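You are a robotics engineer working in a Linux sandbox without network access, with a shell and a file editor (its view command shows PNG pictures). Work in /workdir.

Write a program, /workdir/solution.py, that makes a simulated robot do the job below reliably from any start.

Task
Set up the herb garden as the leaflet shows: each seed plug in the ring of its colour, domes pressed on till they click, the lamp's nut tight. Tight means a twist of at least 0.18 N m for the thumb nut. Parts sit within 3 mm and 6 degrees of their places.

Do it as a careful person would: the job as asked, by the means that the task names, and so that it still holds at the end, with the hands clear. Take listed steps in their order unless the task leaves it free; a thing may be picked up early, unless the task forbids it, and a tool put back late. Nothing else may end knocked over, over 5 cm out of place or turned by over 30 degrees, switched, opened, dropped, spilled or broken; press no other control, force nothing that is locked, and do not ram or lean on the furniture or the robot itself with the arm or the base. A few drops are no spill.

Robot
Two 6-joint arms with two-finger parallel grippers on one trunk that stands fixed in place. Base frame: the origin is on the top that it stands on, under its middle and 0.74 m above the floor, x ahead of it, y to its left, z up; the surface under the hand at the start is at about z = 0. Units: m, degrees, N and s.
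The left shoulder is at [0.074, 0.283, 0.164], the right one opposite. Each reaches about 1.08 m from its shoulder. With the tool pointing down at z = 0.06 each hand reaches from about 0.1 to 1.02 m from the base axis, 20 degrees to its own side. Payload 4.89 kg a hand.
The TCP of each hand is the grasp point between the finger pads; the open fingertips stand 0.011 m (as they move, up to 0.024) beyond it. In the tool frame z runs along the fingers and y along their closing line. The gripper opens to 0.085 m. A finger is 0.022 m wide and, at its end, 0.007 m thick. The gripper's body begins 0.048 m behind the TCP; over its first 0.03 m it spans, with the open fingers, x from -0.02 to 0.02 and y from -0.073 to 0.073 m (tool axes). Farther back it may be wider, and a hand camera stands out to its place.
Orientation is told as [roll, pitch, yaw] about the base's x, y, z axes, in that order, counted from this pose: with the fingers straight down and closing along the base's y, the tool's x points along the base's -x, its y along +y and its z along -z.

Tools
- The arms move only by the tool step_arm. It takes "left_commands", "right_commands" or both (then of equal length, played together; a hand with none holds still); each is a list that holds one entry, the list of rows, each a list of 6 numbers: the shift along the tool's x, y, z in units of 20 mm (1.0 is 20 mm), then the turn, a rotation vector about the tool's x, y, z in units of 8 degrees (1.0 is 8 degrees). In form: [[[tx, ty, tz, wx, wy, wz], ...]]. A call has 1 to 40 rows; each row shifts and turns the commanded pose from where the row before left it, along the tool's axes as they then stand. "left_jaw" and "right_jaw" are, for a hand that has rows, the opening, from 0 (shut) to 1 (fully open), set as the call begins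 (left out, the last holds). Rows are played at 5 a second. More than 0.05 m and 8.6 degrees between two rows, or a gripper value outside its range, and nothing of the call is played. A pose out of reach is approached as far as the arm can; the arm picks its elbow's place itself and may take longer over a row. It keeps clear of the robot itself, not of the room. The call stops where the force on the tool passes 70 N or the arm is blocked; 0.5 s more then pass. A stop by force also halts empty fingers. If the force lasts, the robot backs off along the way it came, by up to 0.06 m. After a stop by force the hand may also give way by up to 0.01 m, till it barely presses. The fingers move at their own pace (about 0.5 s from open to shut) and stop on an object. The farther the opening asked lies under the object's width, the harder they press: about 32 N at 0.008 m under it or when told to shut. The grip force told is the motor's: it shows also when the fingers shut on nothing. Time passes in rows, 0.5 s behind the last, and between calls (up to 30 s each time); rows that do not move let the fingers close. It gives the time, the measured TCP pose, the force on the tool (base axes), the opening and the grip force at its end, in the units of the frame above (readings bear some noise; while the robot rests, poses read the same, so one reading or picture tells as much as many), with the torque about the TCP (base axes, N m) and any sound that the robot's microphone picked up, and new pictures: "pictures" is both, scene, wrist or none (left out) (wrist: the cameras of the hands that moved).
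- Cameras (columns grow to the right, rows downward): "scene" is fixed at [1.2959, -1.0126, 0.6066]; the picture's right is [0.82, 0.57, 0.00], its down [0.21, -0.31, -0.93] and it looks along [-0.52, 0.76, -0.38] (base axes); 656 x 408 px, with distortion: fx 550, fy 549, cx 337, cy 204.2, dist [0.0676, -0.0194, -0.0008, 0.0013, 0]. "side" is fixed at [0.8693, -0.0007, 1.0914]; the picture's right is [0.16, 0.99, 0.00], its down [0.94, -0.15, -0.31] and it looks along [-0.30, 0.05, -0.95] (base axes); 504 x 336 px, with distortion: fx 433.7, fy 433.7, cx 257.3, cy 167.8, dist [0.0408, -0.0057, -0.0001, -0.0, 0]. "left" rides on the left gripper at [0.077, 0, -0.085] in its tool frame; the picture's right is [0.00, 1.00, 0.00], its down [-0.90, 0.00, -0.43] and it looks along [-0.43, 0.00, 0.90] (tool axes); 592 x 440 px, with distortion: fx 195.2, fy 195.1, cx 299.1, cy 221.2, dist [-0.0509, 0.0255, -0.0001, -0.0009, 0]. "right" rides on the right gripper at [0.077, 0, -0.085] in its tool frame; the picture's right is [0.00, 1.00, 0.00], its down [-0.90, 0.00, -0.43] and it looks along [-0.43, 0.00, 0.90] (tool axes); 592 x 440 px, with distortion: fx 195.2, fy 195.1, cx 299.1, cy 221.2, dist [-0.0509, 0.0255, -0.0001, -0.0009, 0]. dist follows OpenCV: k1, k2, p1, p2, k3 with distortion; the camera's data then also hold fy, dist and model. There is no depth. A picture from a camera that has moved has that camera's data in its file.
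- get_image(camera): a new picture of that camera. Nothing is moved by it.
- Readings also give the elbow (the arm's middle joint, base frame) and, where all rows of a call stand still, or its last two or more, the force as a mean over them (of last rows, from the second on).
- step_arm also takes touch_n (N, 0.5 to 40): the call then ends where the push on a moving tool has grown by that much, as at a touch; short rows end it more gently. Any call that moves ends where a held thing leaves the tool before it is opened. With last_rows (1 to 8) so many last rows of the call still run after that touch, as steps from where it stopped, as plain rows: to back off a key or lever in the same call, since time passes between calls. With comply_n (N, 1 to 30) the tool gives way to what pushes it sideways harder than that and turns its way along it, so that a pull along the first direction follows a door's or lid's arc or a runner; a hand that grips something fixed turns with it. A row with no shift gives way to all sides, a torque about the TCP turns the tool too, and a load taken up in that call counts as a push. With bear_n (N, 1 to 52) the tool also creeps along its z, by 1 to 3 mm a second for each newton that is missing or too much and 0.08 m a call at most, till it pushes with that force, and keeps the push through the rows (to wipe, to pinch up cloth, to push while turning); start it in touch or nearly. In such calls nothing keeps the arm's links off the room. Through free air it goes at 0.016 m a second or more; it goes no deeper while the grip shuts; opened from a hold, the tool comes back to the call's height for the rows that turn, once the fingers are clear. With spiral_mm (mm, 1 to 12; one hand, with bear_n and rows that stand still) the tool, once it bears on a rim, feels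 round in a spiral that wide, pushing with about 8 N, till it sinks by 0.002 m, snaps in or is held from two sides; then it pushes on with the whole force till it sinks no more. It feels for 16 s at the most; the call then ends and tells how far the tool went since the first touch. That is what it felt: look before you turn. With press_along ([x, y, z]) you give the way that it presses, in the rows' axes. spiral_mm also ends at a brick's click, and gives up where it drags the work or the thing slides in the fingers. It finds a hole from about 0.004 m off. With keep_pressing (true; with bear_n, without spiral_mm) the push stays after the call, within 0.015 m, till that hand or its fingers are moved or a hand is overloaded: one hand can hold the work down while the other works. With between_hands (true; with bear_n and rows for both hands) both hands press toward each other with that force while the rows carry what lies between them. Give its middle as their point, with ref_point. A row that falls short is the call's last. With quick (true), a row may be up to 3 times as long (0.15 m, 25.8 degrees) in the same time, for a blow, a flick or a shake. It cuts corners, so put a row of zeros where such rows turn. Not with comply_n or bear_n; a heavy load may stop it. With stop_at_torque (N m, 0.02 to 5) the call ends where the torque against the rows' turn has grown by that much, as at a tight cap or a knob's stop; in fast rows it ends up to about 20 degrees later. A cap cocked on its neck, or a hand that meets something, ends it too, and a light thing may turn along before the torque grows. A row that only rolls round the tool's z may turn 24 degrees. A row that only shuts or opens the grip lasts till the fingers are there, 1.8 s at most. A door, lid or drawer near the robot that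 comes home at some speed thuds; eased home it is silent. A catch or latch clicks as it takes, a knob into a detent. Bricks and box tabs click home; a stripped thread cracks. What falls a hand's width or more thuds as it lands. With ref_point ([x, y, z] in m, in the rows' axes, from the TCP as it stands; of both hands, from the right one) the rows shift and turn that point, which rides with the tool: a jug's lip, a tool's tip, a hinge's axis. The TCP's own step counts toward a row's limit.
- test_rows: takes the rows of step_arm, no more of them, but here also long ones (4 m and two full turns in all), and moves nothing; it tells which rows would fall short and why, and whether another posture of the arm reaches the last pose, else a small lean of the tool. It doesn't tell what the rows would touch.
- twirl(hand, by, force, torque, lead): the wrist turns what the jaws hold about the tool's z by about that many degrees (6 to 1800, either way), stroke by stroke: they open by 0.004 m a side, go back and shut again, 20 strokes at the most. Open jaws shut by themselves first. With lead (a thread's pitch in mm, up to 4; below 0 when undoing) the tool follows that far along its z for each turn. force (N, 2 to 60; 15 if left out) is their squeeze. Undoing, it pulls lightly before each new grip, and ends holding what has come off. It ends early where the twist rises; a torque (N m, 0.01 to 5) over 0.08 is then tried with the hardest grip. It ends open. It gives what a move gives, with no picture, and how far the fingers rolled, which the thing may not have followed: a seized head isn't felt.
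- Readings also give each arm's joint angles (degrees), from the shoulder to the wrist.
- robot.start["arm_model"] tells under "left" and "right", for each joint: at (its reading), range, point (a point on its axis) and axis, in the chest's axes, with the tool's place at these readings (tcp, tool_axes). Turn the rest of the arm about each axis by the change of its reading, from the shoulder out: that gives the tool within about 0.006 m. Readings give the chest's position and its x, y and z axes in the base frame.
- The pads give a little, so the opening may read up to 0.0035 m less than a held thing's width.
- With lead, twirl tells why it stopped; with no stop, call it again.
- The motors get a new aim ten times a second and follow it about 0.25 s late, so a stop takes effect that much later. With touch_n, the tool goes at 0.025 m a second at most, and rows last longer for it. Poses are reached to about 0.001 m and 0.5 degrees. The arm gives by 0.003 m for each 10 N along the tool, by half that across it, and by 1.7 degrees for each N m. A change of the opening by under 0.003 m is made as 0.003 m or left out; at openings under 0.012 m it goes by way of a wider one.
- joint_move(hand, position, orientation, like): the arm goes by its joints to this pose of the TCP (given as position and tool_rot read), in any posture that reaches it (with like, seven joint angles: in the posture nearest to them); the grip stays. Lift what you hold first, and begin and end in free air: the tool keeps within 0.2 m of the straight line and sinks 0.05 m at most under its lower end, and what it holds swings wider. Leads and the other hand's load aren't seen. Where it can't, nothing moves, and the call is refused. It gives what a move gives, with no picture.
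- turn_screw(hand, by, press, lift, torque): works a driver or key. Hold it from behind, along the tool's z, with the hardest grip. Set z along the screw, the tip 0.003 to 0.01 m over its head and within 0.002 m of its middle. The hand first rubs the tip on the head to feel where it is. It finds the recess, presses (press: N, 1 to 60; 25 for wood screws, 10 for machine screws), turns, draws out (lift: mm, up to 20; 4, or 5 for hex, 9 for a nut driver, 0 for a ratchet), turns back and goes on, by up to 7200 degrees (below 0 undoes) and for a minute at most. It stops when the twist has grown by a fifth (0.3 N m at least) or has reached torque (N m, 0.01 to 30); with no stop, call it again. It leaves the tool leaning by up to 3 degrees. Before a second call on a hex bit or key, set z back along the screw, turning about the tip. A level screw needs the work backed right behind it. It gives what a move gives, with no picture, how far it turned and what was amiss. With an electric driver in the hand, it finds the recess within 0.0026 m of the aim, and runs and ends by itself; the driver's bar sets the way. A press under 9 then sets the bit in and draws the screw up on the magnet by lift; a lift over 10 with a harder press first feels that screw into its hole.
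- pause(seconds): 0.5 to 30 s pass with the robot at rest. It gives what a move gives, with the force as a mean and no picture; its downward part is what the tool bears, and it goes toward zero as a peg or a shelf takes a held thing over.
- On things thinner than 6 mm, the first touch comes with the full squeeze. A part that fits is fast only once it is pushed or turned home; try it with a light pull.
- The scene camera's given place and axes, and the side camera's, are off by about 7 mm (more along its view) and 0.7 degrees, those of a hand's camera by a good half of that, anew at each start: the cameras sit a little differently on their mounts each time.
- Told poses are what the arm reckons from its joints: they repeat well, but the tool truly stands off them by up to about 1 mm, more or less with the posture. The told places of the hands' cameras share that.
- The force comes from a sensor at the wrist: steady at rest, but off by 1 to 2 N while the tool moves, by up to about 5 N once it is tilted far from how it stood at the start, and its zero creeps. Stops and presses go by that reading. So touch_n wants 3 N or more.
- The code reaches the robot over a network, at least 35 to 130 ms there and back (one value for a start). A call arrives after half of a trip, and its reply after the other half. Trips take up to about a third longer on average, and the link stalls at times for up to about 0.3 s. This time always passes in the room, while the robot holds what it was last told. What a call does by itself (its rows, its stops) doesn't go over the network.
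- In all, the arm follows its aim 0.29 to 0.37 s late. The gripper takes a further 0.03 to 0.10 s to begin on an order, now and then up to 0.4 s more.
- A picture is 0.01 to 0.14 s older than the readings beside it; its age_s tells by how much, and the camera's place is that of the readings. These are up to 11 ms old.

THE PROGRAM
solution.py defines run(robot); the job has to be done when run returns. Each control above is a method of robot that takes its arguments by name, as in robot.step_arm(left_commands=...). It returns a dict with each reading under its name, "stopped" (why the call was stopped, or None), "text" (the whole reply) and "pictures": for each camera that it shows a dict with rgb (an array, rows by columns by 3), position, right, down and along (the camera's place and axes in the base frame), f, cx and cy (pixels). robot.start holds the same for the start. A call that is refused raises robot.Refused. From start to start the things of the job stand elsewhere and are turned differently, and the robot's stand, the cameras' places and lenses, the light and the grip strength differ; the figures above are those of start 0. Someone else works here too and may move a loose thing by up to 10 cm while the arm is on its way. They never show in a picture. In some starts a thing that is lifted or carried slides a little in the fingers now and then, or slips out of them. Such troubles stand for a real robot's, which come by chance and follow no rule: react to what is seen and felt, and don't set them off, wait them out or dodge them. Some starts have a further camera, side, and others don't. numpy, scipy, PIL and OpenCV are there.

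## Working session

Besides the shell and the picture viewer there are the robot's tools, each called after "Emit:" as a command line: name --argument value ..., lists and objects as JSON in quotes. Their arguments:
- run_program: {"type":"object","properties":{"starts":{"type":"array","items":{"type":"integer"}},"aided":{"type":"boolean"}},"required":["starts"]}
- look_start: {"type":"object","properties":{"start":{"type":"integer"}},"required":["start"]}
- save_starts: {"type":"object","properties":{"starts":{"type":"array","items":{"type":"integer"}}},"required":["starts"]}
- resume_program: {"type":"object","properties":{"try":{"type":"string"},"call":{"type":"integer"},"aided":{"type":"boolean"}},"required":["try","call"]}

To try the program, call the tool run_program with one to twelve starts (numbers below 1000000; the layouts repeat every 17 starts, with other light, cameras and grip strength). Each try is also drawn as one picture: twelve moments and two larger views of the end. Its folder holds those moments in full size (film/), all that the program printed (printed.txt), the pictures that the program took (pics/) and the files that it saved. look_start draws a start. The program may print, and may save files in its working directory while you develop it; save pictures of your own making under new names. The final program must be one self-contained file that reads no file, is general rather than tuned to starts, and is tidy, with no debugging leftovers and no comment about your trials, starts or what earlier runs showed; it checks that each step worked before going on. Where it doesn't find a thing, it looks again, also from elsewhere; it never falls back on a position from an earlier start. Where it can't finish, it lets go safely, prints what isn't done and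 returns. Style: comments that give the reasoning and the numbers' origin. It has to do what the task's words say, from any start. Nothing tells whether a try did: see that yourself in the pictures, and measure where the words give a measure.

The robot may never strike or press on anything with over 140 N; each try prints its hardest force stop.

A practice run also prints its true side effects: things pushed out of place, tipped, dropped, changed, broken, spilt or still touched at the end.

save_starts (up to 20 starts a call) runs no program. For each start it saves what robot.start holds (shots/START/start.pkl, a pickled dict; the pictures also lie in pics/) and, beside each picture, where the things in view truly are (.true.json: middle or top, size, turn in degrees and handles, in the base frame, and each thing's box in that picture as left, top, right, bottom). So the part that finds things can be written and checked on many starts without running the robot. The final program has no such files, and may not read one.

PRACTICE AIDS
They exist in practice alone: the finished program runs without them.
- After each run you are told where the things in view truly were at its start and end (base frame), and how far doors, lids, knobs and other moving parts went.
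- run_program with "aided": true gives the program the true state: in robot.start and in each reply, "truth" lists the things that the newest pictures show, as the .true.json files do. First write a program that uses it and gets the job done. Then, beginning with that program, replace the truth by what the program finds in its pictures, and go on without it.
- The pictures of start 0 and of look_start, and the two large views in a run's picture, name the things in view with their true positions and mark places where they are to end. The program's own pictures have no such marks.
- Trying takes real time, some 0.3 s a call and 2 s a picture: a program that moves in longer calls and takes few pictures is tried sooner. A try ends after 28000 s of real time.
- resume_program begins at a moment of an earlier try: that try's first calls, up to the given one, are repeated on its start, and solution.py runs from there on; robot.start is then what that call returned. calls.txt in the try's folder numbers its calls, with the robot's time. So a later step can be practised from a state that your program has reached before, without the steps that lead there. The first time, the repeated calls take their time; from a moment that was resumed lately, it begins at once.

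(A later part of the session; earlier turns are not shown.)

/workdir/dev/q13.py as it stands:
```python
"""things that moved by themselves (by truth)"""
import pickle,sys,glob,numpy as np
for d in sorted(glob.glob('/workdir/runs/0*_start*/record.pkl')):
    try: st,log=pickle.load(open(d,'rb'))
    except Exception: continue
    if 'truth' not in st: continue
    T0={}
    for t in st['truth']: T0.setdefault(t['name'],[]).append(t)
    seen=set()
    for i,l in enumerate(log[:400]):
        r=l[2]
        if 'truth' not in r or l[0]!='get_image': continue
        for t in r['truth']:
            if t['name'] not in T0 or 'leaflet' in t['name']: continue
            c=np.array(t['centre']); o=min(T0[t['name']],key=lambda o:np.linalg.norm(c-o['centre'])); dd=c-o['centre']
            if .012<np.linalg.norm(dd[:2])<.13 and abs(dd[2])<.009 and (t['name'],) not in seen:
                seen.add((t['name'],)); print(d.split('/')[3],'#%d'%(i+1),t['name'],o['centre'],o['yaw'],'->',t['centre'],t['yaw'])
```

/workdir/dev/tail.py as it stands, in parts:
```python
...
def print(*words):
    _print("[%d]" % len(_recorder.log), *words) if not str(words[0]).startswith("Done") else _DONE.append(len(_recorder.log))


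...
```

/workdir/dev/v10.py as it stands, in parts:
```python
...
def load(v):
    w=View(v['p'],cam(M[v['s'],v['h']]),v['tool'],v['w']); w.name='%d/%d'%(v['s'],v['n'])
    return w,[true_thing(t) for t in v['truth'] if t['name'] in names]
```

Emit:
run_program --starts '[17,18,21,22,23,24,25,26,27,28,30,31]' --aided true

```text
start 17: the program ran to its end; ended at 418 s after 169 calls; force stops 0; side effects: none; picture: runs/015_start17/film.png
truly, at the start (base frame, m): herb tank middle [0.515, -0.074, 0.038], turned 7.0 degrees; planting deck middle [0.44, -0.315, 0.016], turned 90.0 degrees; net basket middle [0.537, -0.405, 0.035], turned 90.0 degrees; basil seed plug middle [0.636, 0.336, 0.04], turned 89.0 degrees; net basket middle [0.537, -0.315, 0.035], turned 90.0 degrees; chive seed plug middle [0.634, 0.201, 0.04], turned 89.0 degrees; net basket middle [0.537, -0.225, 0.035], turned 90.0 degrees; catnip seed plug middle [0.635, 0.268, 0.04], turned 89.0 degrees; lamp post middle [0.566, 0.303, 0.022], turned 179.0 degrees; grow lamp middle [0.465, 0.305, 0.019], turned 89.0 degrees; clear dome middle [0.613, -0.405, 0.023], turned 90.0 degrees; clear dome middle [0.613, -0.315, 0.023], turned 90.0 degrees; clear dome middle [0.613, -0.225, 0.023], turned 90.0 degrees; thumb nut middle [0.638, 0.401, 0.013], turned 89.0 degrees; herb garden tray middle [0.544, 0.303, 0.009], turned 89.0 degrees; herb garden tray middle [0.515, -0.315, 0.008], turned 90.0 degrees
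truly, at the end (base frame, m): herb tank middle [0.515, -0.074, 0.038], turned 7.0 degrees; planting deck middle [0.517, -0.086, 0.079], turned 7.0 degrees; net basket middle [0.437, -0.09, 0.074], turned 127.0 degrees; basil seed plug middle [0.63, 0.341, 0.022], turned 55.0 degrees; net basket middle [0.516, -0.08, 0.074], turned 112.0 degrees; chive seed plug middle [0.634, 0.201, 0.04], turned 89.0 degrees; net basket middle [0.596, -0.071, 0.074], turned 97.0 degrees; catnip seed plug middle [0.635, 0.268, 0.04], turned 89.0 degrees; lamp post middle [0.566, 0.303, 0.022], turned 179.0 degrees; grow lamp middle [0.465, 0.305, 0.019], turned 89.0 degrees; clear dome middle [0.613, -0.405, 0.023], turned 90.0 degrees; clear dome middle [0.613, -0.315, 0.023], turned 90.0 degrees; clear dome middle [0.613, -0.225, 0.023], turned 90.0 degrees; thumb nut middle [0.638, 0.401, 0.013], turned 89.0 degrees; herb garden leaflet middle [0.226, -0.1, 0.133], turned 96.0 degrees; herb garden tray middle [0.515, -0.315, 0.008], turned 90.0 degrees
[137] The green plug has to be tried again: the green plug was not where it had been seen.
[152] The green plug has to be tried again: the green plug can't be taken as it lies.
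[154] The green plug has to be tried again: the green plug can't be taken as it lies.
[156] The green plug has to be tried again: the green plug can't be taken as it lies.
[156] Gave up: the green plug could not be fitted.
[169] Not done: green plug, purple plug, orange plug, green dome, purple dome, orange dome, post, lamp, thumb nut.
[169] calls 169 cpu 66 wall 588
[169] steps ended at [66, 83, 100, 120]

start 18: the program ran to its end; ended at 931 s after 323 calls; force stops 0; side effects: none; picture: runs/015_start18/film.png
truly, at the start (base frame, m): herb tank middle [0.528, -0.111, 0.038], turned 166.0 degrees; planting deck middle [0.448, -0.425, 0.016], turned 96.0 degrees; net basket middle [0.554, -0.504, 0.035], turned 96.0 degrees; basil seed plug middle [0.629, 0.232, 0.04], turned 91.0 degrees; net basket middle [0.545, -0.415, 0.035], turned 96.0 degrees; chive seed plug middle [0.631, 0.097, 0.04], turned 91.0 degrees; net basket middle [0.535, -0.326, 0.035], turned 96.0 degrees; catnip seed plug middle [0.63, 0.164, 0.04], turned 91.0 degrees; lamp post middle [0.56, 0.197, 0.022], turned -179.0 degrees; grow lamp middle [0.459, 0.196, 0.019], turned 91.0 degrees; clear dome middle [0.63, -0.496, 0.023], turned 96.0 degrees; clear dome middle [0.62, -0.407, 0.023], turned 96.0 degrees; clear dome middle [0.61, -0.318, 0.023], turned 96.0 degrees; thumb nut middle [0.629, 0.297, 0.013], turned 91.0 degrees; herb garden tray middle [0.538, 0.196, 0.009], turned 91.0 degrees; herb garden tray middle [0.523, -0.417, 0.008], turned 96.0 degrees
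truly, at the end (base frame, m): herb tank middle [0.528, -0.111, 0.038], turned 166.0 degrees; planting deck middle [0.532, -0.099, 0.079], turned 166.0 degrees; net basket middle [0.531, -0.105, 0.074], turned 139.0 degrees; basil seed plug middle [0.609, -0.125, 0.083], turned 62.0 degrees; net basket middle [0.609, -0.125, 0.074], turned 126.0 degrees; chive seed plug middle [0.531, -0.105, 0.083], turned 64.0 degrees; net basket middle [0.453, -0.085, 0.074], turned 130.0 degrees; catnip seed plug middle [0.454, -0.086, 0.083], turned 57.0 degrees; lamp post middle [0.515, -0.163, 0.139], turned -14.0 degrees; grow lamp middle [0.523, -0.131, 0.228], turned 165.0 degrees; clear dome middle [0.531, -0.105, 0.116], turned 140.0 degrees; clear dome middle [0.609, -0.125, 0.116], turned 128.0 degrees; clear dome middle [0.453, -0.085, 0.116], turned 131.0 degrees; thumb nut middle [0.515, -0.162, 0.246], turned 29.0 degrees; herb garden tray middle [0.523, -0.417, 0.008], turned 96.0 degrees; green shorts middle [0.286, -0.712, 0.036], its own corners (two of the hem, then the upper outer ends) [[0.246, -0.76, 0.005], [0.356, -0.74, 0.005], [0.373, -0.763, 0.03], [0.243, -0.803, 0.009]], the middle of its top edge [0.371, -0.72, 0.049], 19% lying open
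[323] The herb garden is set up.
[323] calls 323 cpu 107 wall 1375
[323] steps ended at [65, 82, 101, 120, 138, 156, 173, 195, 215, 234, 268, 285, 308]

start 21: the program ran to its end; ended at 981 s after 356 calls; force stops 0; side effects: none; picture: runs/015_start21/film.png
truly, at the start (base frame, m): herb tank middle [0.532, -0.113, 0.038], turned -158.0 degrees; planting deck middle [0.454, -0.406, 0.016], turned 83.0 degrees; net basket middle [0.538, -0.507, 0.035], turned 83.0 degrees; basil seed plug middle [0.633, 0.264, 0.04], turned 88.0 degrees; net basket middle [0.55, -0.418, 0.035], turned 83.0 degrees; chive seed plug middle [0.628, 0.129, 0.04], turned 88.0 degrees; net basket middle [0.561, -0.329, 0.035], turned 83.0 degrees; catnip seed plug middle [0.631, 0.196, 0.04], turned 88.0 degrees; lamp post middle [0.562, 0.233, 0.022], turned 178.0 degrees; grow lamp middle [0.462, 0.236, 0.019], turned 88.0 degrees; clear dome middle [0.614, -0.517, 0.023], turned 83.0 degrees; clear dome middle [0.625, -0.428, 0.023], turned 83.0 degrees; clear dome middle [0.637, -0.339, 0.023], turned 83.0 degrees; thumb nut middle [0.636, 0.329, 0.013], turned 88.0 degrees; herb garden tray middle [0.528, -0.415, 0.008], turned 83.0 degrees; herb garden tray middle [0.54, 0.233, 0.009], turned 88.0 degrees
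truly, at the end (base frame, m): herb tank middle [0.532, -0.113, 0.038], turned -158.0 degrees; planting deck middle [0.528, -0.102, 0.079], turned -158.0 degrees; net basket middle [0.457, -0.137, 0.074], turned 132.0 degrees; basil seed plug middle [0.605, -0.077, 0.083], turned 51.0 degrees; net basket middle [0.531, -0.107, 0.074], turned 107.0 degrees; chive seed plug middle [0.531, -0.107, 0.083], turned 64.0 degrees; net basket middle [0.605, -0.077, 0.074], turned 104.0 degrees; catnip seed plug middle [0.456, -0.137, 0.083], turned 45.0 degrees; lamp post middle [0.552, -0.163, 0.139], turned 22.0 degrees; grow lamp middle [0.54, -0.133, 0.228], turned -159.0 degrees; clear dome middle [0.457, -0.137, 0.116], turned 121.0 degrees; clear dome middle [0.605, -0.077, 0.116], turned 113.0 degrees; clear dome middle [0.531, -0.107, 0.116], turned 101.0 degrees; thumb nut middle [0.552, -0.162, 0.246], turned 15.0 degrees; herb garden tray middle [0.528, -0.415, 0.008], turned 83.0 degrees; green shorts middle [0.286, -0.712, 0.036], its own corners (two of the hem, then the upper outer ends) [[0.246, -0.76, 0.005], [0.356, -0.74, 0.005], [0.373, -0.763, 0.03], [0.243, -0.803, 0.009]], the middle of its top edge [0.371, -0.72, 0.049], 19% lying open
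[66] The deck has to be tried again: the basket was not where it had been seen.
[356] The herb garden is set up.
[356] calls 356 cpu 111 wall 1490
[356] steps ended at [85, 104, 122, 141, 159, 176, 195, 216, 236, 256, 306, 326, 355]

start 22: the program ran to its end; ended at 921 s after 322 calls; force stops 0; side effects: none; picture: runs/015_start22/film.png
truly, at the start (base frame, m): herb tank middle [0.518, -0.142, 0.038], turned 7.0 degrees; planting deck middle [0.433, -0.433, 0.016], turned 92.0 degrees; net basket middle [0.533, -0.519, 0.035], turned 92.0 degrees; basil seed plug middle [0.634, 0.262, 0.04], turned 90.0 degrees; net basket middle [0.53, -0.43, 0.035], turned 92.0 degrees; chive seed plug middle [0.635, 0.127, 0.04], turned 90.0 degrees; net basket middle [0.527, -0.34, 0.035], turned 92.0 degrees; catnip seed plug middle [0.635, 0.194, 0.04], turned 90.0 degrees; lamp post middle [0.565, 0.227, 0.022], turned -180.0 degrees; grow lamp middle [0.464, 0.226, 0.019], turned 90.0 degrees; clear dome middle [0.609, -0.517, 0.023], turned 92.0 degrees; clear dome middle [0.606, -0.427, 0.023], turned 92.0 degrees; clear dome middle [0.603, -0.338, 0.023], turned 92.0 degrees; thumb nut middle [0.634, 0.327, 0.013], turned 90.0 degrees; herb garden tray middle [0.508, -0.43, 0.008], turned 92.0 degrees; herb garden tray middle [0.543, 0.227, 0.009], turned 90.0 degrees
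truly, at the end (base frame, m): herb tank middle [0.518, -0.142, 0.038], turned 7.0 degrees; planting deck middle [0.52, -0.154, 0.079], turned 7.0 degrees; net basket middle [0.599, -0.138, 0.074], turned 127.0 degrees; basil seed plug middle [0.441, -0.159, 0.083], turned 52.0 degrees; net basket middle [0.44, -0.158, 0.074], turned 131.0 degrees; chive seed plug middle [0.521, -0.148, 0.083], turned 65.0 degrees; net basket middle [0.52, -0.147, 0.074], turned 114.0 degrees; catnip seed plug middle [0.6, -0.138, 0.083], turned 67.0 degrees; lamp post middle [0.511, -0.088, 0.139], turned 7.0 degrees; grow lamp middle [0.515, -0.12, 0.228], turned 6.0 degrees; clear dome middle [0.599, -0.138, 0.116], turned 134.0 degrees; clear dome middle [0.44, -0.158, 0.116], turned 148.0 degrees; clear dome middle [0.52, -0.147, 0.116], turned 103.0 degrees; thumb nut middle [0.511, -0.089, 0.246], turned 32.0 degrees; herb garden leaflet middle [0.209, -0.146, 0.133], turned 96.0 degrees; herb garden tray middle [0.508, -0.43, 0.008], turned 92.0 degrees
[73] The green basket has to be tried again: the dome was not where it had been seen.
[322] The herb garden is set up.
[322] calls 322 cpu 110 wall 1380
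[322] steps ended at [65, 92, 109, 126, 144, 163, 182, 204, 223, 243, 266, 285, 308]

start 23: the program ran to its end; ended at 440 s after 172 calls; force stops 0; side effects: none; picture: runs/015_start23/film.png
truly, at the start (base frame, m): herb tank middle [0.518, -0.066, 0.038], turned -152.0 degrees; planting deck middle [0.45, -0.376, 0.016], turned 90.0 degrees; net basket middle [0.548, -0.466, 0.035], turned 90.0 degrees; basil seed plug middle [0.612, 0.289, 0.04], turned 90.0 degrees; net basket middle [0.547, -0.376, 0.035], turned 90.0 degrees; chive seed plug middle [0.612, 0.154, 0.04], turned 90.0 degrees; net basket middle [0.547, -0.286, 0.035], turned 90.0 degrees; catnip seed plug middle [0.612, 0.221, 0.04], turned 90.0 degrees; lamp post middle [0.542, 0.255, 0.022], turned 180.0 degrees; grow lamp middle [0.442, 0.254, 0.019], turned 90.0 degrees; clear dome middle [0.624, -0.465, 0.023], turned 90.0 degrees; clear dome middle [0.623, -0.376, 0.023], turned 90.0 degrees; clear dome middle [0.623, -0.286, 0.023], turned 90.0 degrees; thumb nut middle [0.612, 0.354, 0.013], turned 90.0 degrees; herb garden tray middle [0.52, 0.254, 0.009], turned 90.0 degrees; herb garden tray middle [0.525, -0.376, 0.008], turned 90.0 degrees
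truly, at the end (base frame, m): herb tank middle [0.518, -0.066, 0.038], turned -152.0 degrees; planting deck middle [0.512, -0.056, 0.079], turned -152.0 degrees; net basket middle [0.514, -0.061, 0.074], turned 144.0 degrees; basil seed plug middle [0.616, 0.292, 0.022], turned 35.0 degrees; net basket middle [0.585, -0.024, 0.074], turned 133.0 degrees; chive seed plug middle [0.612, 0.154, 0.04], turned 90.0 degrees; net basket middle [0.443, -0.098, 0.074], turned 116.0 degrees; catnip seed plug middle [0.612, 0.221, 0.04], turned 90.0 degrees; lamp post middle [0.542, 0.255, 0.022], turned 180.0 degrees; grow lamp middle [0.442, 0.254, 0.019], turned 90.0 degrees; clear dome middle [0.624, -0.465, 0.023], turned 90.0 degrees; clear dome middle [0.623, -0.376, 0.023], turned 90.0 degrees; clear dome middle [0.623, -0.286, 0.023], turned 90.0 degrees; thumb nut middle [0.612, 0.354, 0.013], turned 90.0 degrees; herb garden tray middle [0.525, -0.376, 0.008], turned 90.0 degrees; herb garden tray middle [0.52, 0.254, 0.009], turned 90.0 degrees
[134] The green plug has to be tried again: the green plug was not where it had been seen.
[159] The green plug has to be tried again: the green plug can't be taken as it lies.
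[159] The green plug has to be tried again: the green plug can't be taken as it lies.
[159] The green plug has to be tried again: the green plug can't be taken as it lies.
[159] Gave up: the green plug could not be fitted.
[172] Not done: green plug, purple plug, orange plug, green dome, purple dome, orange dome, post, lamp, thumb nut.
[172] calls 172 cpu 60 wall 582
[172] steps ended at [66, 83, 100, 117]

start 24: the program ran to its end; ended at 1258 s after 449 calls; force stops 0; side effects: none; picture: runs/015_start24/film.png
truly, at the start (base frame, m): herb tank middle [0.548, -0.097, 0.038], turned 16.0 degrees; planting deck middle [0.44, -0.395, 0.016], turned 85.0 degrees; net basket middle [0.529, -0.492, 0.035], turned 85.0 degrees; basil seed plug middle [0.618, 0.212, 0.04], turned 84.0 degrees; net basket middle [0.536, -0.402, 0.035], turned 85.0 degrees; chive seed plug middle [0.604, 0.077, 0.04], turned 84.0 degrees; net basket middle [0.544, -0.313, 0.035], turned 85.0 degrees; catnip seed plug middle [0.611, 0.144, 0.04], turned 84.0 degrees; lamp post middle [0.545, 0.185, 0.022], turned 174.0 degrees; grow lamp middle [0.445, 0.195, 0.019], turned 84.0 degrees; clear dome middle [0.605, -0.498, 0.023], turned 85.0 degrees; clear dome middle [0.612, -0.409, 0.023], turned 85.0 degrees; clear dome middle [0.619, -0.319, 0.023], turned 85.0 degrees; thumb nut middle [0.625, 0.276, 0.013], turned 84.0 degrees; herb garden tray middle [0.523, 0.186, 0.009], turned 84.0 degrees; herb garden tray middle [0.515, -0.401, 0.008], turned 85.0 degrees
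truly, at the end (base frame, m): herb tank middle [0.548, -0.097, 0.038], turned 16.0 degrees; planting deck middle [0.551, -0.108, 0.079], turned 16.0 degrees; net basket middle [0.627, -0.081, 0.074], turned 130.0 degrees; basil seed plug middle [0.472, -0.125, 0.083], turned 56.0 degrees; net basket middle [0.472, -0.125, 0.074], turned 118.0 degrees; chive seed plug middle [0.551, -0.103, 0.083], turned 70.0 degrees; net basket middle [0.55, -0.103, 0.074], turned 102.0 degrees; catnip seed plug middle [0.611, 0.144, 0.04], turned 84.0 degrees; lamp post middle [0.545, 0.185, 0.022], turned 174.0 degrees; grow lamp middle [0.445, 0.195, 0.019], turned 84.0 degrees; clear dome middle [0.605, -0.498, 0.023], turned 85.0 degrees; clear dome middle [0.612, -0.409, 0.023], turned 85.0 degrees; clear dome middle [0.619, -0.319, 0.023], turned 85.0 degrees; thumb nut middle [0.625, 0.276, 0.013], turned 84.0 degrees; herb garden tray middle [0.515, -0.401, 0.008], turned 85.0 degrees
[124] The purple basket has to be tried again: the basket was not where it had been seen.
[279] The orange plug has to be tried again: no orange plug was found.
[362] The orange plug has to be tried again: the orange plug was not where it had been seen.
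[398] The orange plug has to be tried again: the orange plug was not where it had been seen.
[434] The orange plug has to be tried again: the orange plug was not where it had been seen.
[434] Gave up: the orange plug could not be fitted.
[449] Not done: orange plug, green dome, purple dome, orange dome, post, lamp, thumb nut.
[449] calls 449 cpu 130 wall 1318
[449] steps ended at [91, 108, 141, 158, 176, 194]

start 25: the program ran to its end; ended at 932 s after 332 calls; force stops 0; side effects: none; picture: runs/015_start25/film.png
truly, at the start (base frame, m): herb tank middle [0.549, -0.111, 0.038], turned -172.0 degrees; planting deck middle [0.451, -0.407, 0.016], turned 84.0 degrees; net basket middle [0.539, -0.505, 0.035], turned 84.0 degrees; basil seed plug middle [0.628, 0.237, 0.04], turned 94.0 degrees; net basket middle [0.548, -0.416, 0.035], turned 84.0 degrees; chive seed plug middle [0.637, 0.102, 0.04], turned 94.0 degrees; net basket middle [0.557, -0.327, 0.035], turned 84.0 degrees; catnip seed plug middle [0.633, 0.169, 0.04], turned 94.0 degrees; lamp post middle [0.561, 0.198, 0.022], turned -176.0 degrees; grow lamp middle [0.46, 0.191, 0.019], turned 94.0 degrees; clear dome middle [0.615, -0.512, 0.023], turned 84.0 degrees; clear dome middle [0.624, -0.423, 0.023], turned 84.0 degrees; clear dome middle [0.632, -0.334, 0.023], turned 84.0 degrees; thumb nut middle [0.624, 0.302, 0.013], turned 94.0 degrees; herb garden tray middle [0.539, 0.196, 0.009], turned 94.0 degrees; herb garden tray middle [0.526, -0.414, 0.008], turned 84.0 degrees
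truly, at the end (base frame, m): herb tank middle [0.55, -0.11, 0.038], turned -172.0 degrees; planting deck middle [0.549, -0.099, 0.079], turned -172.0 degrees; net basket middle [0.55, -0.104, 0.074], turned 127.0 degrees; basil seed plug middle [0.63, -0.093, 0.083], turned 72.0 degrees; net basket middle [0.629, -0.093, 0.074], turned 128.0 degrees; chive seed plug middle [0.551, -0.104, 0.083], turned 72.0 degrees; net basket middle [0.471, -0.115, 0.074], turned 112.0 degrees; catnip seed plug middle [0.471, -0.115, 0.083], turned 59.0 degrees; lamp post middle [0.557, -0.164, 0.139], turned 8.0 degrees; grow lamp middle [0.552, -0.132, 0.228], turned -173.0 degrees; clear dome middle [0.471, -0.115, 0.116], turned 125.0 degrees; clear dome middle [0.629, -0.093, 0.116], turned 123.0 degrees; clear dome middle [0.55, -0.104, 0.116], turned 108.0 degrees; thumb nut middle [0.557, -0.163, 0.246], turned 33.0 degrees; herb garden tray middle [0.526, -0.414, 0.008], turned 84.0 degrees
[332] The herb garden is set up.
[332] calls 332 cpu 103 wall 1405
[332] steps ended at [66, 83, 100, 118, 136, 154, 172, 194, 214, 241, 269, 290, 318]

start 26: the program ran to its end; ended at 915 s after 314 calls; force stops 0; side effects: none; picture: runs/015_start26/film.png
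truly, at the start (base frame, m): herb tank middle [0.506, -0.037, 0.038], turned 158.0 degrees; planting deck middle [0.45, -0.315, 0.016], turned 87.0 degrees; net basket middle [0.543, -0.409, 0.035], turned 87.0 degrees; basil seed plug middle [0.621, 0.304, 0.04], turned 84.0 degrees; net basket middle [0.547, -0.32, 0.035], turned 87.0 degrees; chive seed plug middle [0.606, 0.17, 0.04], turned 84.0 degrees; net basket middle [0.551, -0.23, 0.035], turned 87.0 degrees; catnip seed plug middle [0.613, 0.237, 0.04], turned 84.0 degrees; lamp post middle [0.547, 0.278, 0.022], turned 174.0 degrees; grow lamp middle [0.447, 0.288, 0.019], turned 84.0 degrees; clear dome middle [0.619, -0.413, 0.023], turned 87.0 degrees; clear dome middle [0.623, -0.323, 0.023], turned 87.0 degrees; clear dome middle [0.627, -0.234, 0.023], turned 87.0 degrees; thumb nut middle [0.628, 0.369, 0.013], turned 84.0 degrees; herb garden tray middle [0.525, -0.319, 0.008], turned 87.0 degrees; herb garden tray middle [0.525, 0.28, 0.009], turned 84.0 degrees
truly, at the end (base frame, m): herb tank middle [0.506, -0.037, 0.038], turned 158.0 degrees; planting deck middle [0.511, -0.026, 0.079], turned 157.0 degrees; net basket middle [0.583, -0.063, 0.074], turned 121.0 degrees; basil seed plug middle [0.583, -0.063, 0.083], turned 48.0 degrees; net basket middle [0.509, -0.031, 0.074], turned 112.0 degrees; chive seed plug middle [0.51, -0.031, 0.083], turned 63.0 degrees; net basket middle [0.435, -0.001, 0.074], turned 106.0 degrees; catnip seed plug middle [0.436, -0.002, 0.083], turned 47.0 degrees; lamp post middle [0.485, -0.087, 0.139], turned 158.0 degrees; grow lamp middle [0.498, -0.057, 0.228], turned 156.0 degrees; clear dome middle [0.583, -0.063, 0.116], turned 127.0 degrees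; clear dome middle [0.509, -0.031, 0.116], turned 123.0 degrees; clear dome middle [0.435, -0.001, 0.116], turned 110.0 degrees; thumb nut middle [0.486, -0.086, 0.246], turned 13.0 degrees; green shorts middle [0.286, -0.612, 0.036], its own corners (two of the hem, then the upper outer ends) [[0.246, -0.66, 0.005], [0.356, -0.64, 0.005], [0.373, -0.663, 0.03], [0.243, -0.703, 0.009]], the middle of its top edge [0.371, -0.62, 0.049], 19% lying open; clothes basket middle [0.295, -0.61, 0.043], turned 90.0 degrees
[54] The deck has to be tried again: the basket was not where it had been seen.
[314] The herb garden is set up.
[314] calls 314 cpu 111 wall 1378
[314] steps ended at [72, 89, 106, 123, 141, 158, 175, 197, 215, 237, 259, 276, 299]

start 27: the program ran to its end; ended at 888 s after 310 calls; force stops 0; side effects: none; picture: runs/015_start27/film.png
truly, at the start (base frame, m): herb tank middle [0.544, -0.144, 0.038], turned -12.0 degrees; planting deck middle [0.441, -0.403, 0.016], turned 85.0 degrees; net basket middle [0.53, -0.5, 0.035], turned 85.0 degrees; basil seed plug middle [0.626, 0.239, 0.04], turned 87.0 degrees; net basket middle [0.538, -0.411, 0.035], turned 85.0 degrees; chive seed plug middle [0.619, 0.104, 0.04], turned 87.0 degrees; net basket middle [0.545, -0.322, 0.035], turned 85.0 degrees; catnip seed plug middle [0.622, 0.171, 0.04], turned 87.0 degrees; lamp post middle [0.554, 0.208, 0.022], turned 177.0 degrees; grow lamp middle [0.454, 0.213, 0.019], turned 87.0 degrees; clear dome middle [0.606, -0.507, 0.023], turned 85.0 degrees; clear dome middle [0.613, -0.417, 0.023], turned 85.0 degrees; clear dome middle [0.621, -0.328, 0.023], turned 85.0 degrees; thumb nut middle [0.629, 0.304, 0.013], turned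 87.0 degrees; herb garden tray middle [0.516, -0.409, 0.008], turned 85.0 degrees; herb garden tray middle [0.532, 0.208, 0.009], turned 87.0 degrees
truly, at the end (base frame, m): herb tank middle [0.544, -0.144, 0.038], turned -12.0 degrees; planting deck middle [0.542, -0.156, 0.079], turned -12.0 degrees; net basket middle [0.544, -0.15, 0.074], turned 131.0 degrees; basil seed plug middle [0.466, -0.134, 0.083], turned 45.0 degrees; net basket middle [0.466, -0.133, 0.074], turned 123.0 degrees; chive seed plug middle [0.544, -0.151, 0.083], turned 62.0 degrees; net basket middle [0.622, -0.168, 0.074], turned 102.0 degrees; catnip seed plug middle [0.623, -0.168, 0.083], turned 60.0 degrees; lamp post middle [0.555, -0.091, 0.139], turned -12.0 degrees; grow lamp middle [0.548, -0.123, 0.228], turned -14.0 degrees; clear dome middle [0.544, -0.15, 0.116], turned 111.0 degrees; clear dome middle [0.466, -0.133, 0.116], turned 113.0 degrees; clear dome middle [0.622, -0.168, 0.116], turned 103.0 degrees; thumb nut middle [0.555, -0.093, 0.246], turned 26.0 degrees; herb garden leaflet middle [0.2, -0.095, 0.133], turned 98.0 degrees; herb garden tray middle [0.516, -0.409, 0.008], turned 85.0 degrees
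[310] The herb garden is set up.
[310] calls 310 cpu 99 wall 1335
[310] steps ended at [63, 81, 98, 115, 134, 152, 170, 190, 218, 237, 256, 273, 296]

start 28: the program ran to its end; ended at 938 s after 341 calls; force stops 0; side effects: none; picture: runs/015_start28/film.png
truly, at the start (base frame, m): herb tank middle [0.53, -0.132, 0.038], turned -154.0 degrees; planting deck middle [0.442, -0.414, 0.016], turned 88.0 degrees; net basket middle [0.535, -0.507, 0.035], turned 88.0 degrees; basil seed plug middle [0.606, 0.276, 0.04], turned 98.0 degrees; net basket middle [0.539, -0.417, 0.035], turned 88.0 degrees; chive seed plug middle [0.626, 0.142, 0.04], turned 98.0 degrees; net basket middle [0.542, -0.328, 0.035], turned 88.0 degrees; catnip seed plug middle [0.616, 0.209, 0.04], turned 98.0 degrees; lamp post middle [0.542, 0.231, 0.022], turned -172.0 degrees; grow lamp middle [0.443, 0.216, 0.019], turned 98.0 degrees; clear dome middle [0.611, -0.51, 0.023], turned 88.0 degrees; clear dome middle [0.614, -0.42, 0.023], turned 88.0 degrees; clear dome middle [0.618, -0.331, 0.023], turned 88.0 degrees; thumb nut middle [0.597, 0.34, 0.013], turned 98.0 degrees; herb garden tray middle [0.52, 0.228, 0.009], turned 98.0 degrees; herb garden tray middle [0.517, -0.417, 0.008], turned 88.0 degrees
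truly, at the end (base frame, m): herb tank middle [0.53, -0.132, 0.038], turned -154.0 degrees; planting deck middle [0.525, -0.12, 0.079], turned -154.0 degrees; net basket middle [0.529, -0.125, 0.074], turned 129.0 degrees; basil seed plug middle [0.6, -0.089, 0.083], turned 67.0 degrees; net basket middle [0.6, -0.09, 0.074], turned 114.0 degrees; chive seed plug middle [0.529, -0.125, 0.083], turned 78.0 degrees; net basket middle [0.457, -0.161, 0.074], turned 110.0 degrees; catnip seed plug middle [0.456, -0.161, 0.083], turned 57.0 degrees; lamp post middle [0.554, -0.18, 0.139], turned 26.0 degrees; grow lamp middle [0.539, -0.151, 0.228], turned -155.0 degrees; clear dome middle [0.529, -0.125, 0.116], turned 122.0 degrees; clear dome middle [0.6, -0.09, 0.116], turned 129.0 degrees; clear dome middle [0.457, -0.161, 0.116], turned 117.0 degrees; thumb nut middle [0.553, -0.179, 0.246], turned 28.0 degrees; herb garden tray middle [0.517, -0.417, 0.008], turned 88.0 degrees; herb garden leaflet middle [0.203, -0.074, 0.133], turned 101.0 degrees
[341] The herb garden is set up.
[341] calls 341 cpu 96 wall 1422
[341] steps ended at [68, 86, 103, 124, 143, 160, 178, 198, 220, 240, 269, 290, 327]

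start 30: the program ran to its end; ended at 905 s after 326 calls; force stops 0; side effects: none; picture: runs/015_start30/film.png
truly, at the start (base frame, m): herb tank middle [0.5, -0.055, 0.038], turned -36.0 degrees; planting deck middle [0.396, -0.374, 0.016], turned 92.0 degrees; net basket middle [0.496, -0.461, 0.035], turned 92.0 degrees; basil seed plug middle [0.56, 0.314, 0.04], turned 93.0 degrees; net basket middle [0.493, -0.371, 0.035], turned 92.0 degrees; chive seed plug middle [0.566, 0.179, 0.04], turned 93.0 degrees; net basket middle [0.491, -0.282, 0.035], turned 92.0 degrees; catnip seed plug middle [0.563, 0.246, 0.04], turned 93.0 degrees; lamp post middle [0.491, 0.276, 0.022], turned -177.0 degrees; grow lamp middle [0.391, 0.271, 0.019], turned 93.0 degrees; clear dome middle [0.572, -0.458, 0.023], turned 92.0 degrees; clear dome middle [0.569, -0.369, 0.023], turned 92.0 degrees; clear dome middle [0.566, -0.279, 0.023], turned 92.0 degrees; thumb nut middle [0.557, 0.379, 0.013], turned 93.0 degrees; herb garden tray middle [0.469, 0.275, 0.009], turned 93.0 degrees; herb garden tray middle [0.471, -0.372, 0.008], turned 92.0 degrees
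truly, at the end (base frame, m): herb tank middle [0.5, -0.055, 0.038], turned -36.0 degrees; planting deck middle [0.494, -0.064, 0.079], turned -36.0 degrees; net basket middle [0.563, -0.106, 0.074], turned 43.0 degrees; basil seed plug middle [0.434, -0.013, 0.083], turned 60.0 degrees; net basket middle [0.434, -0.013, 0.074], turned 142.0 degrees; chive seed plug middle [0.499, -0.06, 0.083], turned 72.0 degrees; net basket middle [0.499, -0.06, 0.074], turned 114.0 degrees; catnip seed plug middle [0.563, -0.106, 0.083], turned 65.0 degrees; lamp post middle [0.532, -0.011, 0.139], turned -36.0 degrees; grow lamp middle [0.511, -0.036, 0.228], turned -37.0 degrees; clear dome middle [0.563, -0.106, 0.116], turned 58.0 degrees; clear dome middle [0.434, -0.013, 0.116], turned 138.0 degrees; clear dome middle [0.499, -0.06, 0.116], turned 120.0 degrees; thumb nut middle [0.531, -0.012, 0.246], turned 38.0 degrees; herb garden tray middle [0.469, 0.275, 0.009], turned 93.0 degrees; herb garden tray middle [0.471, -0.372, 0.008], turned 92.0 degrees
[326] The herb garden is set up.
[326] calls 326 cpu 101 wall 1343
[326] steps ended at [67, 86, 107, 124, 144, 161, 179, 203, 222, 245, 267, 286, 311]

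start 31: the program ran to its end; ended at 903 s after 318 calls; force stops 0; side effects: none; picture: runs/015_start31/film.png
truly, at the start (base frame, m): herb tank middle [0.546, -0.012, 0.038], turned -47.0 degrees; planting deck middle [0.449, -0.319, 0.016], turned 89.0 degrees; net basket middle [0.545, -0.41, 0.035], turned 89.0 degrees; basil seed plug middle [0.607, 0.33, 0.04], turned 90.0 degrees; net basket middle [0.546, -0.32, 0.035], turned 89.0 degrees; chive seed plug middle [0.607, 0.195, 0.04], turned 90.0 degrees; net basket middle [0.547, -0.231, 0.035], turned 89.0 degrees; catnip seed plug middle [0.607, 0.262, 0.04], turned 90.0 degrees; lamp post middle [0.537, 0.296, 0.022], turned -180.0 degrees; grow lamp middle [0.436, 0.295, 0.019], turned 90.0 degrees; clear dome middle [0.621, -0.411, 0.023], turned 89.0 degrees; clear dome middle [0.622, -0.321, 0.023], turned 89.0 degrees; clear dome middle [0.623, -0.232, 0.023], turned 89.0 degrees; thumb nut middle [0.607, 0.395, 0.013], turned 90.0 degrees; herb garden tray middle [0.524, -0.32, 0.008], turned 89.0 degrees; herb garden tray middle [0.515, 0.295, 0.009], turned 90.0 degrees
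truly, at the end (base frame, m): herb tank middle [0.546, -0.012, 0.038], turned -47.0 degrees; planting deck middle [0.537, -0.02, 0.079], turned -47.0 degrees; net basket middle [0.488, 0.042, 0.074], turned 133.0 degrees; basil seed plug middle [0.488, 0.042, 0.083], turned 61.0 degrees; net basket middle [0.543, -0.016, 0.074], turned 132.0 degrees; chive seed plug middle [0.543, -0.016, 0.083], turned 73.0 degrees; net basket middle [0.597, -0.074, 0.074], turned 83.0 degrees; catnip seed plug middle [0.597, -0.073, 0.083], turned 50.0 degrees; lamp post middle [0.585, 0.025, 0.139], turned -47.0 degrees; grow lamp middle [0.561, 0.003, 0.228], turned -48.0 degrees; clear dome middle [0.488, 0.042, 0.116], turned 135.0 degrees; clear dome middle [0.543, -0.016, 0.116], turned 116.0 degrees; clear dome middle [0.597, -0.074, 0.116], turned 100.0 degrees; thumb nut middle [0.584, 0.024, 0.246], turned 35.0 degrees; herb garden tray middle [0.524, -0.32, 0.008], turned 89.0 degrees; herb garden tray middle [0.515, 0.295, 0.009], turned 90.0 degrees
[263] The lamp has to be tried again: the lamp was not where it had been seen.
[318] The herb garden is set up.
[318] calls 318 cpu 100 wall 1330
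[318] steps ended at [65, 82, 99, 117, 136, 156, 174, 195, 214, 234, 255, 281, 304]
```

```bash
cd /workdir/dev && cat ../tmp/dry1.txt | cut -c1-250; python3 q13.py | grep 015; cat > tr.py <<'EOF'
"""truth of one thing over a run: tr.py RUN word from to"""
import pickle,sys
st,log=pickle.load(open('/workdir/runs/%s/record.pkl'%sys.argv[1],'rb')); last=None
for i in range(int(sys.argv[3]),min(int(sys.argv[4]),len(log))+1):
    T=[(t['centre'],t['yaw'],t.get('tilt')) for t in log[i-1][2].get('truth',[]) if sys.argv[2] in t['name']]
    if T and T!=last and log[i-1][0]=='get_image': print('#%d'%i,T); last=T
EOF
python3 tr.py 015_start17 basil 1 170; python3 tr.py 015_start23 basil 1 170; python3 fs.py 015_start23 117 136 | cut -c1-200
```

```text
17 ('dome', [0.04, 0.0]) rows 2010 60s LEAF {'The herb garden is set up.': 1}
18 ('tank', [-0.01, -0.05]) rows 2004 89s LEAF {'The herb garden is set up.': 1}
19 ('tank', [0.04, -0.02]) rows 1769 180s  {'The herb garden is set up.': 1}
20 ('tank', [-0.04, 0.01]) rows 2047 172s LEAF {'The herb garden is set up.': 1}
21 ('tank', [0.07, -0.02]) rows 247 2s  {'Gave up: the left arm finds no free way.': 2, 'Not done: deck, green basket, purple basket, orange basket, green plug, purple plug, orange plug, green dome, purple dome, orange dome, post, lamp, thumb nut.': 
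22 ('tank', [0.01, 0.03]) rows 2031 86s LEAF {'The herb garden is set up.': 1}
23 ('basket', [0.03, 0.03]) rows 2027 107s LEAF {'The herb garden is set up.': 1}
24 ('tank', [-0.06, 0.04]) rows 1992 80s LEAF {'The herb garden is set up.': 1}
25 ('tank', [0.05, 0.0]) rows 2028 69s LEAF {'The herb garden is set up.': 1}
26 ('tank', [0.0, 0.03]) rows 1975 58s LEAF {'The herb garden is set up.': 1}
27 ('green plug', [0.04, 0.04]) rows 2024 53s LEAF {'The herb garden is set up.': 1}
28 ('tank', [-0.04, 0.08]) rows 2068 78s LEAF {'The herb garden is set up.': 1}
29 ('tank', [0.02, 0.02]) rows 2036 78s LEAF {"Looking from elsewhere: the right arm can't get there.": 1, 'The herb garden is set up.': 1}
30 ('tank', [-0.03, 0.02]) rows 2149 76s LEAF {"The post has to be tried again: the post can't be taken as it lies.": 1, 'The herb garden is set up.': 1}
31 ('tank', [0.05, -0.01]) rows 2039 61s LEAF {'The herb garden is set up.': 1}
32 ('dome', [0.03, -0.05]) rows 2048 54s LEAF {'The herb garden is set up.': 1}
33 ('dome', [0.02, 0.06]) rows 1992 53s LEAF {'The herb garden is set up.': 1}
34 ('basket', [0.02, -0.09]) rows 2024 51s LEAF {'The herb garden is set up.': 1}
35 ('basket', [0.03, -0.09]) rows 2060 51s LEAF {'The herb garden is set up.': 1}
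36 ('basket', [0.0, 0.04]) rows 1768 56s  {'The herb garden is set up.': 1}
37 ('tank', [0.02, 0.03]) rows 1995 54s LEAF {'The herb garden is set up.': 1}
38 ('tank', [0.07, 0.04]) rows 1808 54s  {'The herb garden is set up.': 1}
39 ('post', [0.01, -0.04]) rows 2031 56s LEAF {'The herb garden is set up.': 1}
40 ('dome', [0.06, -0.03]) rows 2034 58s LEAF {'The herb garden is set up.': 1}
015_start21 #62 net basket [0.55, -0.418, 0.035] 83.0 -> [0.561, -0.446, 0.035] 82.0
015_start22 #69 clear dome [0.606, -0.427, 0.023] 92.0 -> [0.583, -0.467, 0.023] 98.0
015_start24 #112 net basket [0.544, -0.313, 0.035] 85.0 -> [0.466, -0.294, 0.035] 85.0
015_start26 #50 net basket [0.547, -0.32, 0.035] 87.0 -> [0.566, -0.343, 0.035] 87.0
015_start31 #259 grow lamp [0.436, 0.295, 0.019] 90.0 -> [0.498, 0.304, 0.018] 88.0
#2 [([0.636, 0.336, 0.04], 89.0, 0)]
#125 [([0.63, 0.341, 0.022], 55.0, 84)]
#2 [([0.612, 0.289, 0.04], 90.0, 0)]
#122 [([0.616, 0.292, 0.022], 35.0, 84)]
     fit[284] sits v[117] 0.92 basket (443.8 -96.9 44.2) yaw 27.7 tilt 0.0 moved [-0.1, 0.4, -0.0] err [0.8, 1.1, 0.2] true yaw 116 tilt 0
#118 t312 r r26  p[348.0,-448.4,378.9] [-0.2,-0.4,0.1] F[0.3,-0.5,0.0] w62.4 g0  
#119 t318 l r25 jaw=0.532 p[690.0,288.1,156.6] [0.6,0.1,-0.1] F[-0.3,0.6,0.3] w45.1 g0  
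     fit[290] measure v[120] 1.00 green plug (613.0 290.2 3.9) yaw -0.3 tilt 0.7 moved [-1.2, 0.6, -1.1] err [0.6, 0.9, -1.1] true yaw 90 tilt 0
#121 t320 l r8  p[611.4,289.7,103.6] [0.3,-0.7,-0.6] F[-0.2,0.6,0.4] w45.1 g0  
     fit[292] forget_moved v[122] 0.25 green plug (613.1 294.1 4.3) yaw -0.1 tilt 1.0 moved [0.2, 3.6, 0.5] err [-3.2, 1.6, 17.3] true yaw 35 tilt 84
#123 t323 l r11 jaw=1.0 p[652.0,249.2,239.5] [0.2,-0.3,-0.1] F[-0.3,0.4,-0.2] w85.2 g0  
#125 t326 l r7 jaw=1.0 p[653.0,329.9,240.1] [0.1,-0.3,-0.1] F[-0.2,0.1,0.1] w85.2 g0  
#127 t328 l r8 jaw=1.0 p[572.6,389.9,240.0] [0.1,0.1,-0.1] F[0.1,0.3,-0.4] w85.2 g0  
#129 t331 l r10 jaw=1.0 p[572.3,190.0,239.6] [0.2,0.1,-0.1] F[-0.2,0.9,-0.1] w85.2 g0  
#131 t334 l r10 jaw=1.0 p[731.8,189.4,238.9] [0.2,0.2,-0.1] F[-0.4,0.5,-0.2] w85.2 g0  
#133 t338 l r12 jaw=1.0 p[732.7,389.9,240.1] [0.1,0.1,-0.1] F[0.0,-0.1,-0.2] w85.2 g0  
#135 t343 l r22  p[349.8,424.8,380.4] [0.1,0.1,-0.1] F[0.0,0.5,-0.1] w85.2 g0  
#136 t350 r r29 jaw=0.734 p[586.6,-24.3,167.5] [-0.2,-0.4,0.1] F[0.2,-0.3,-0.1] w62.4 g0  
```

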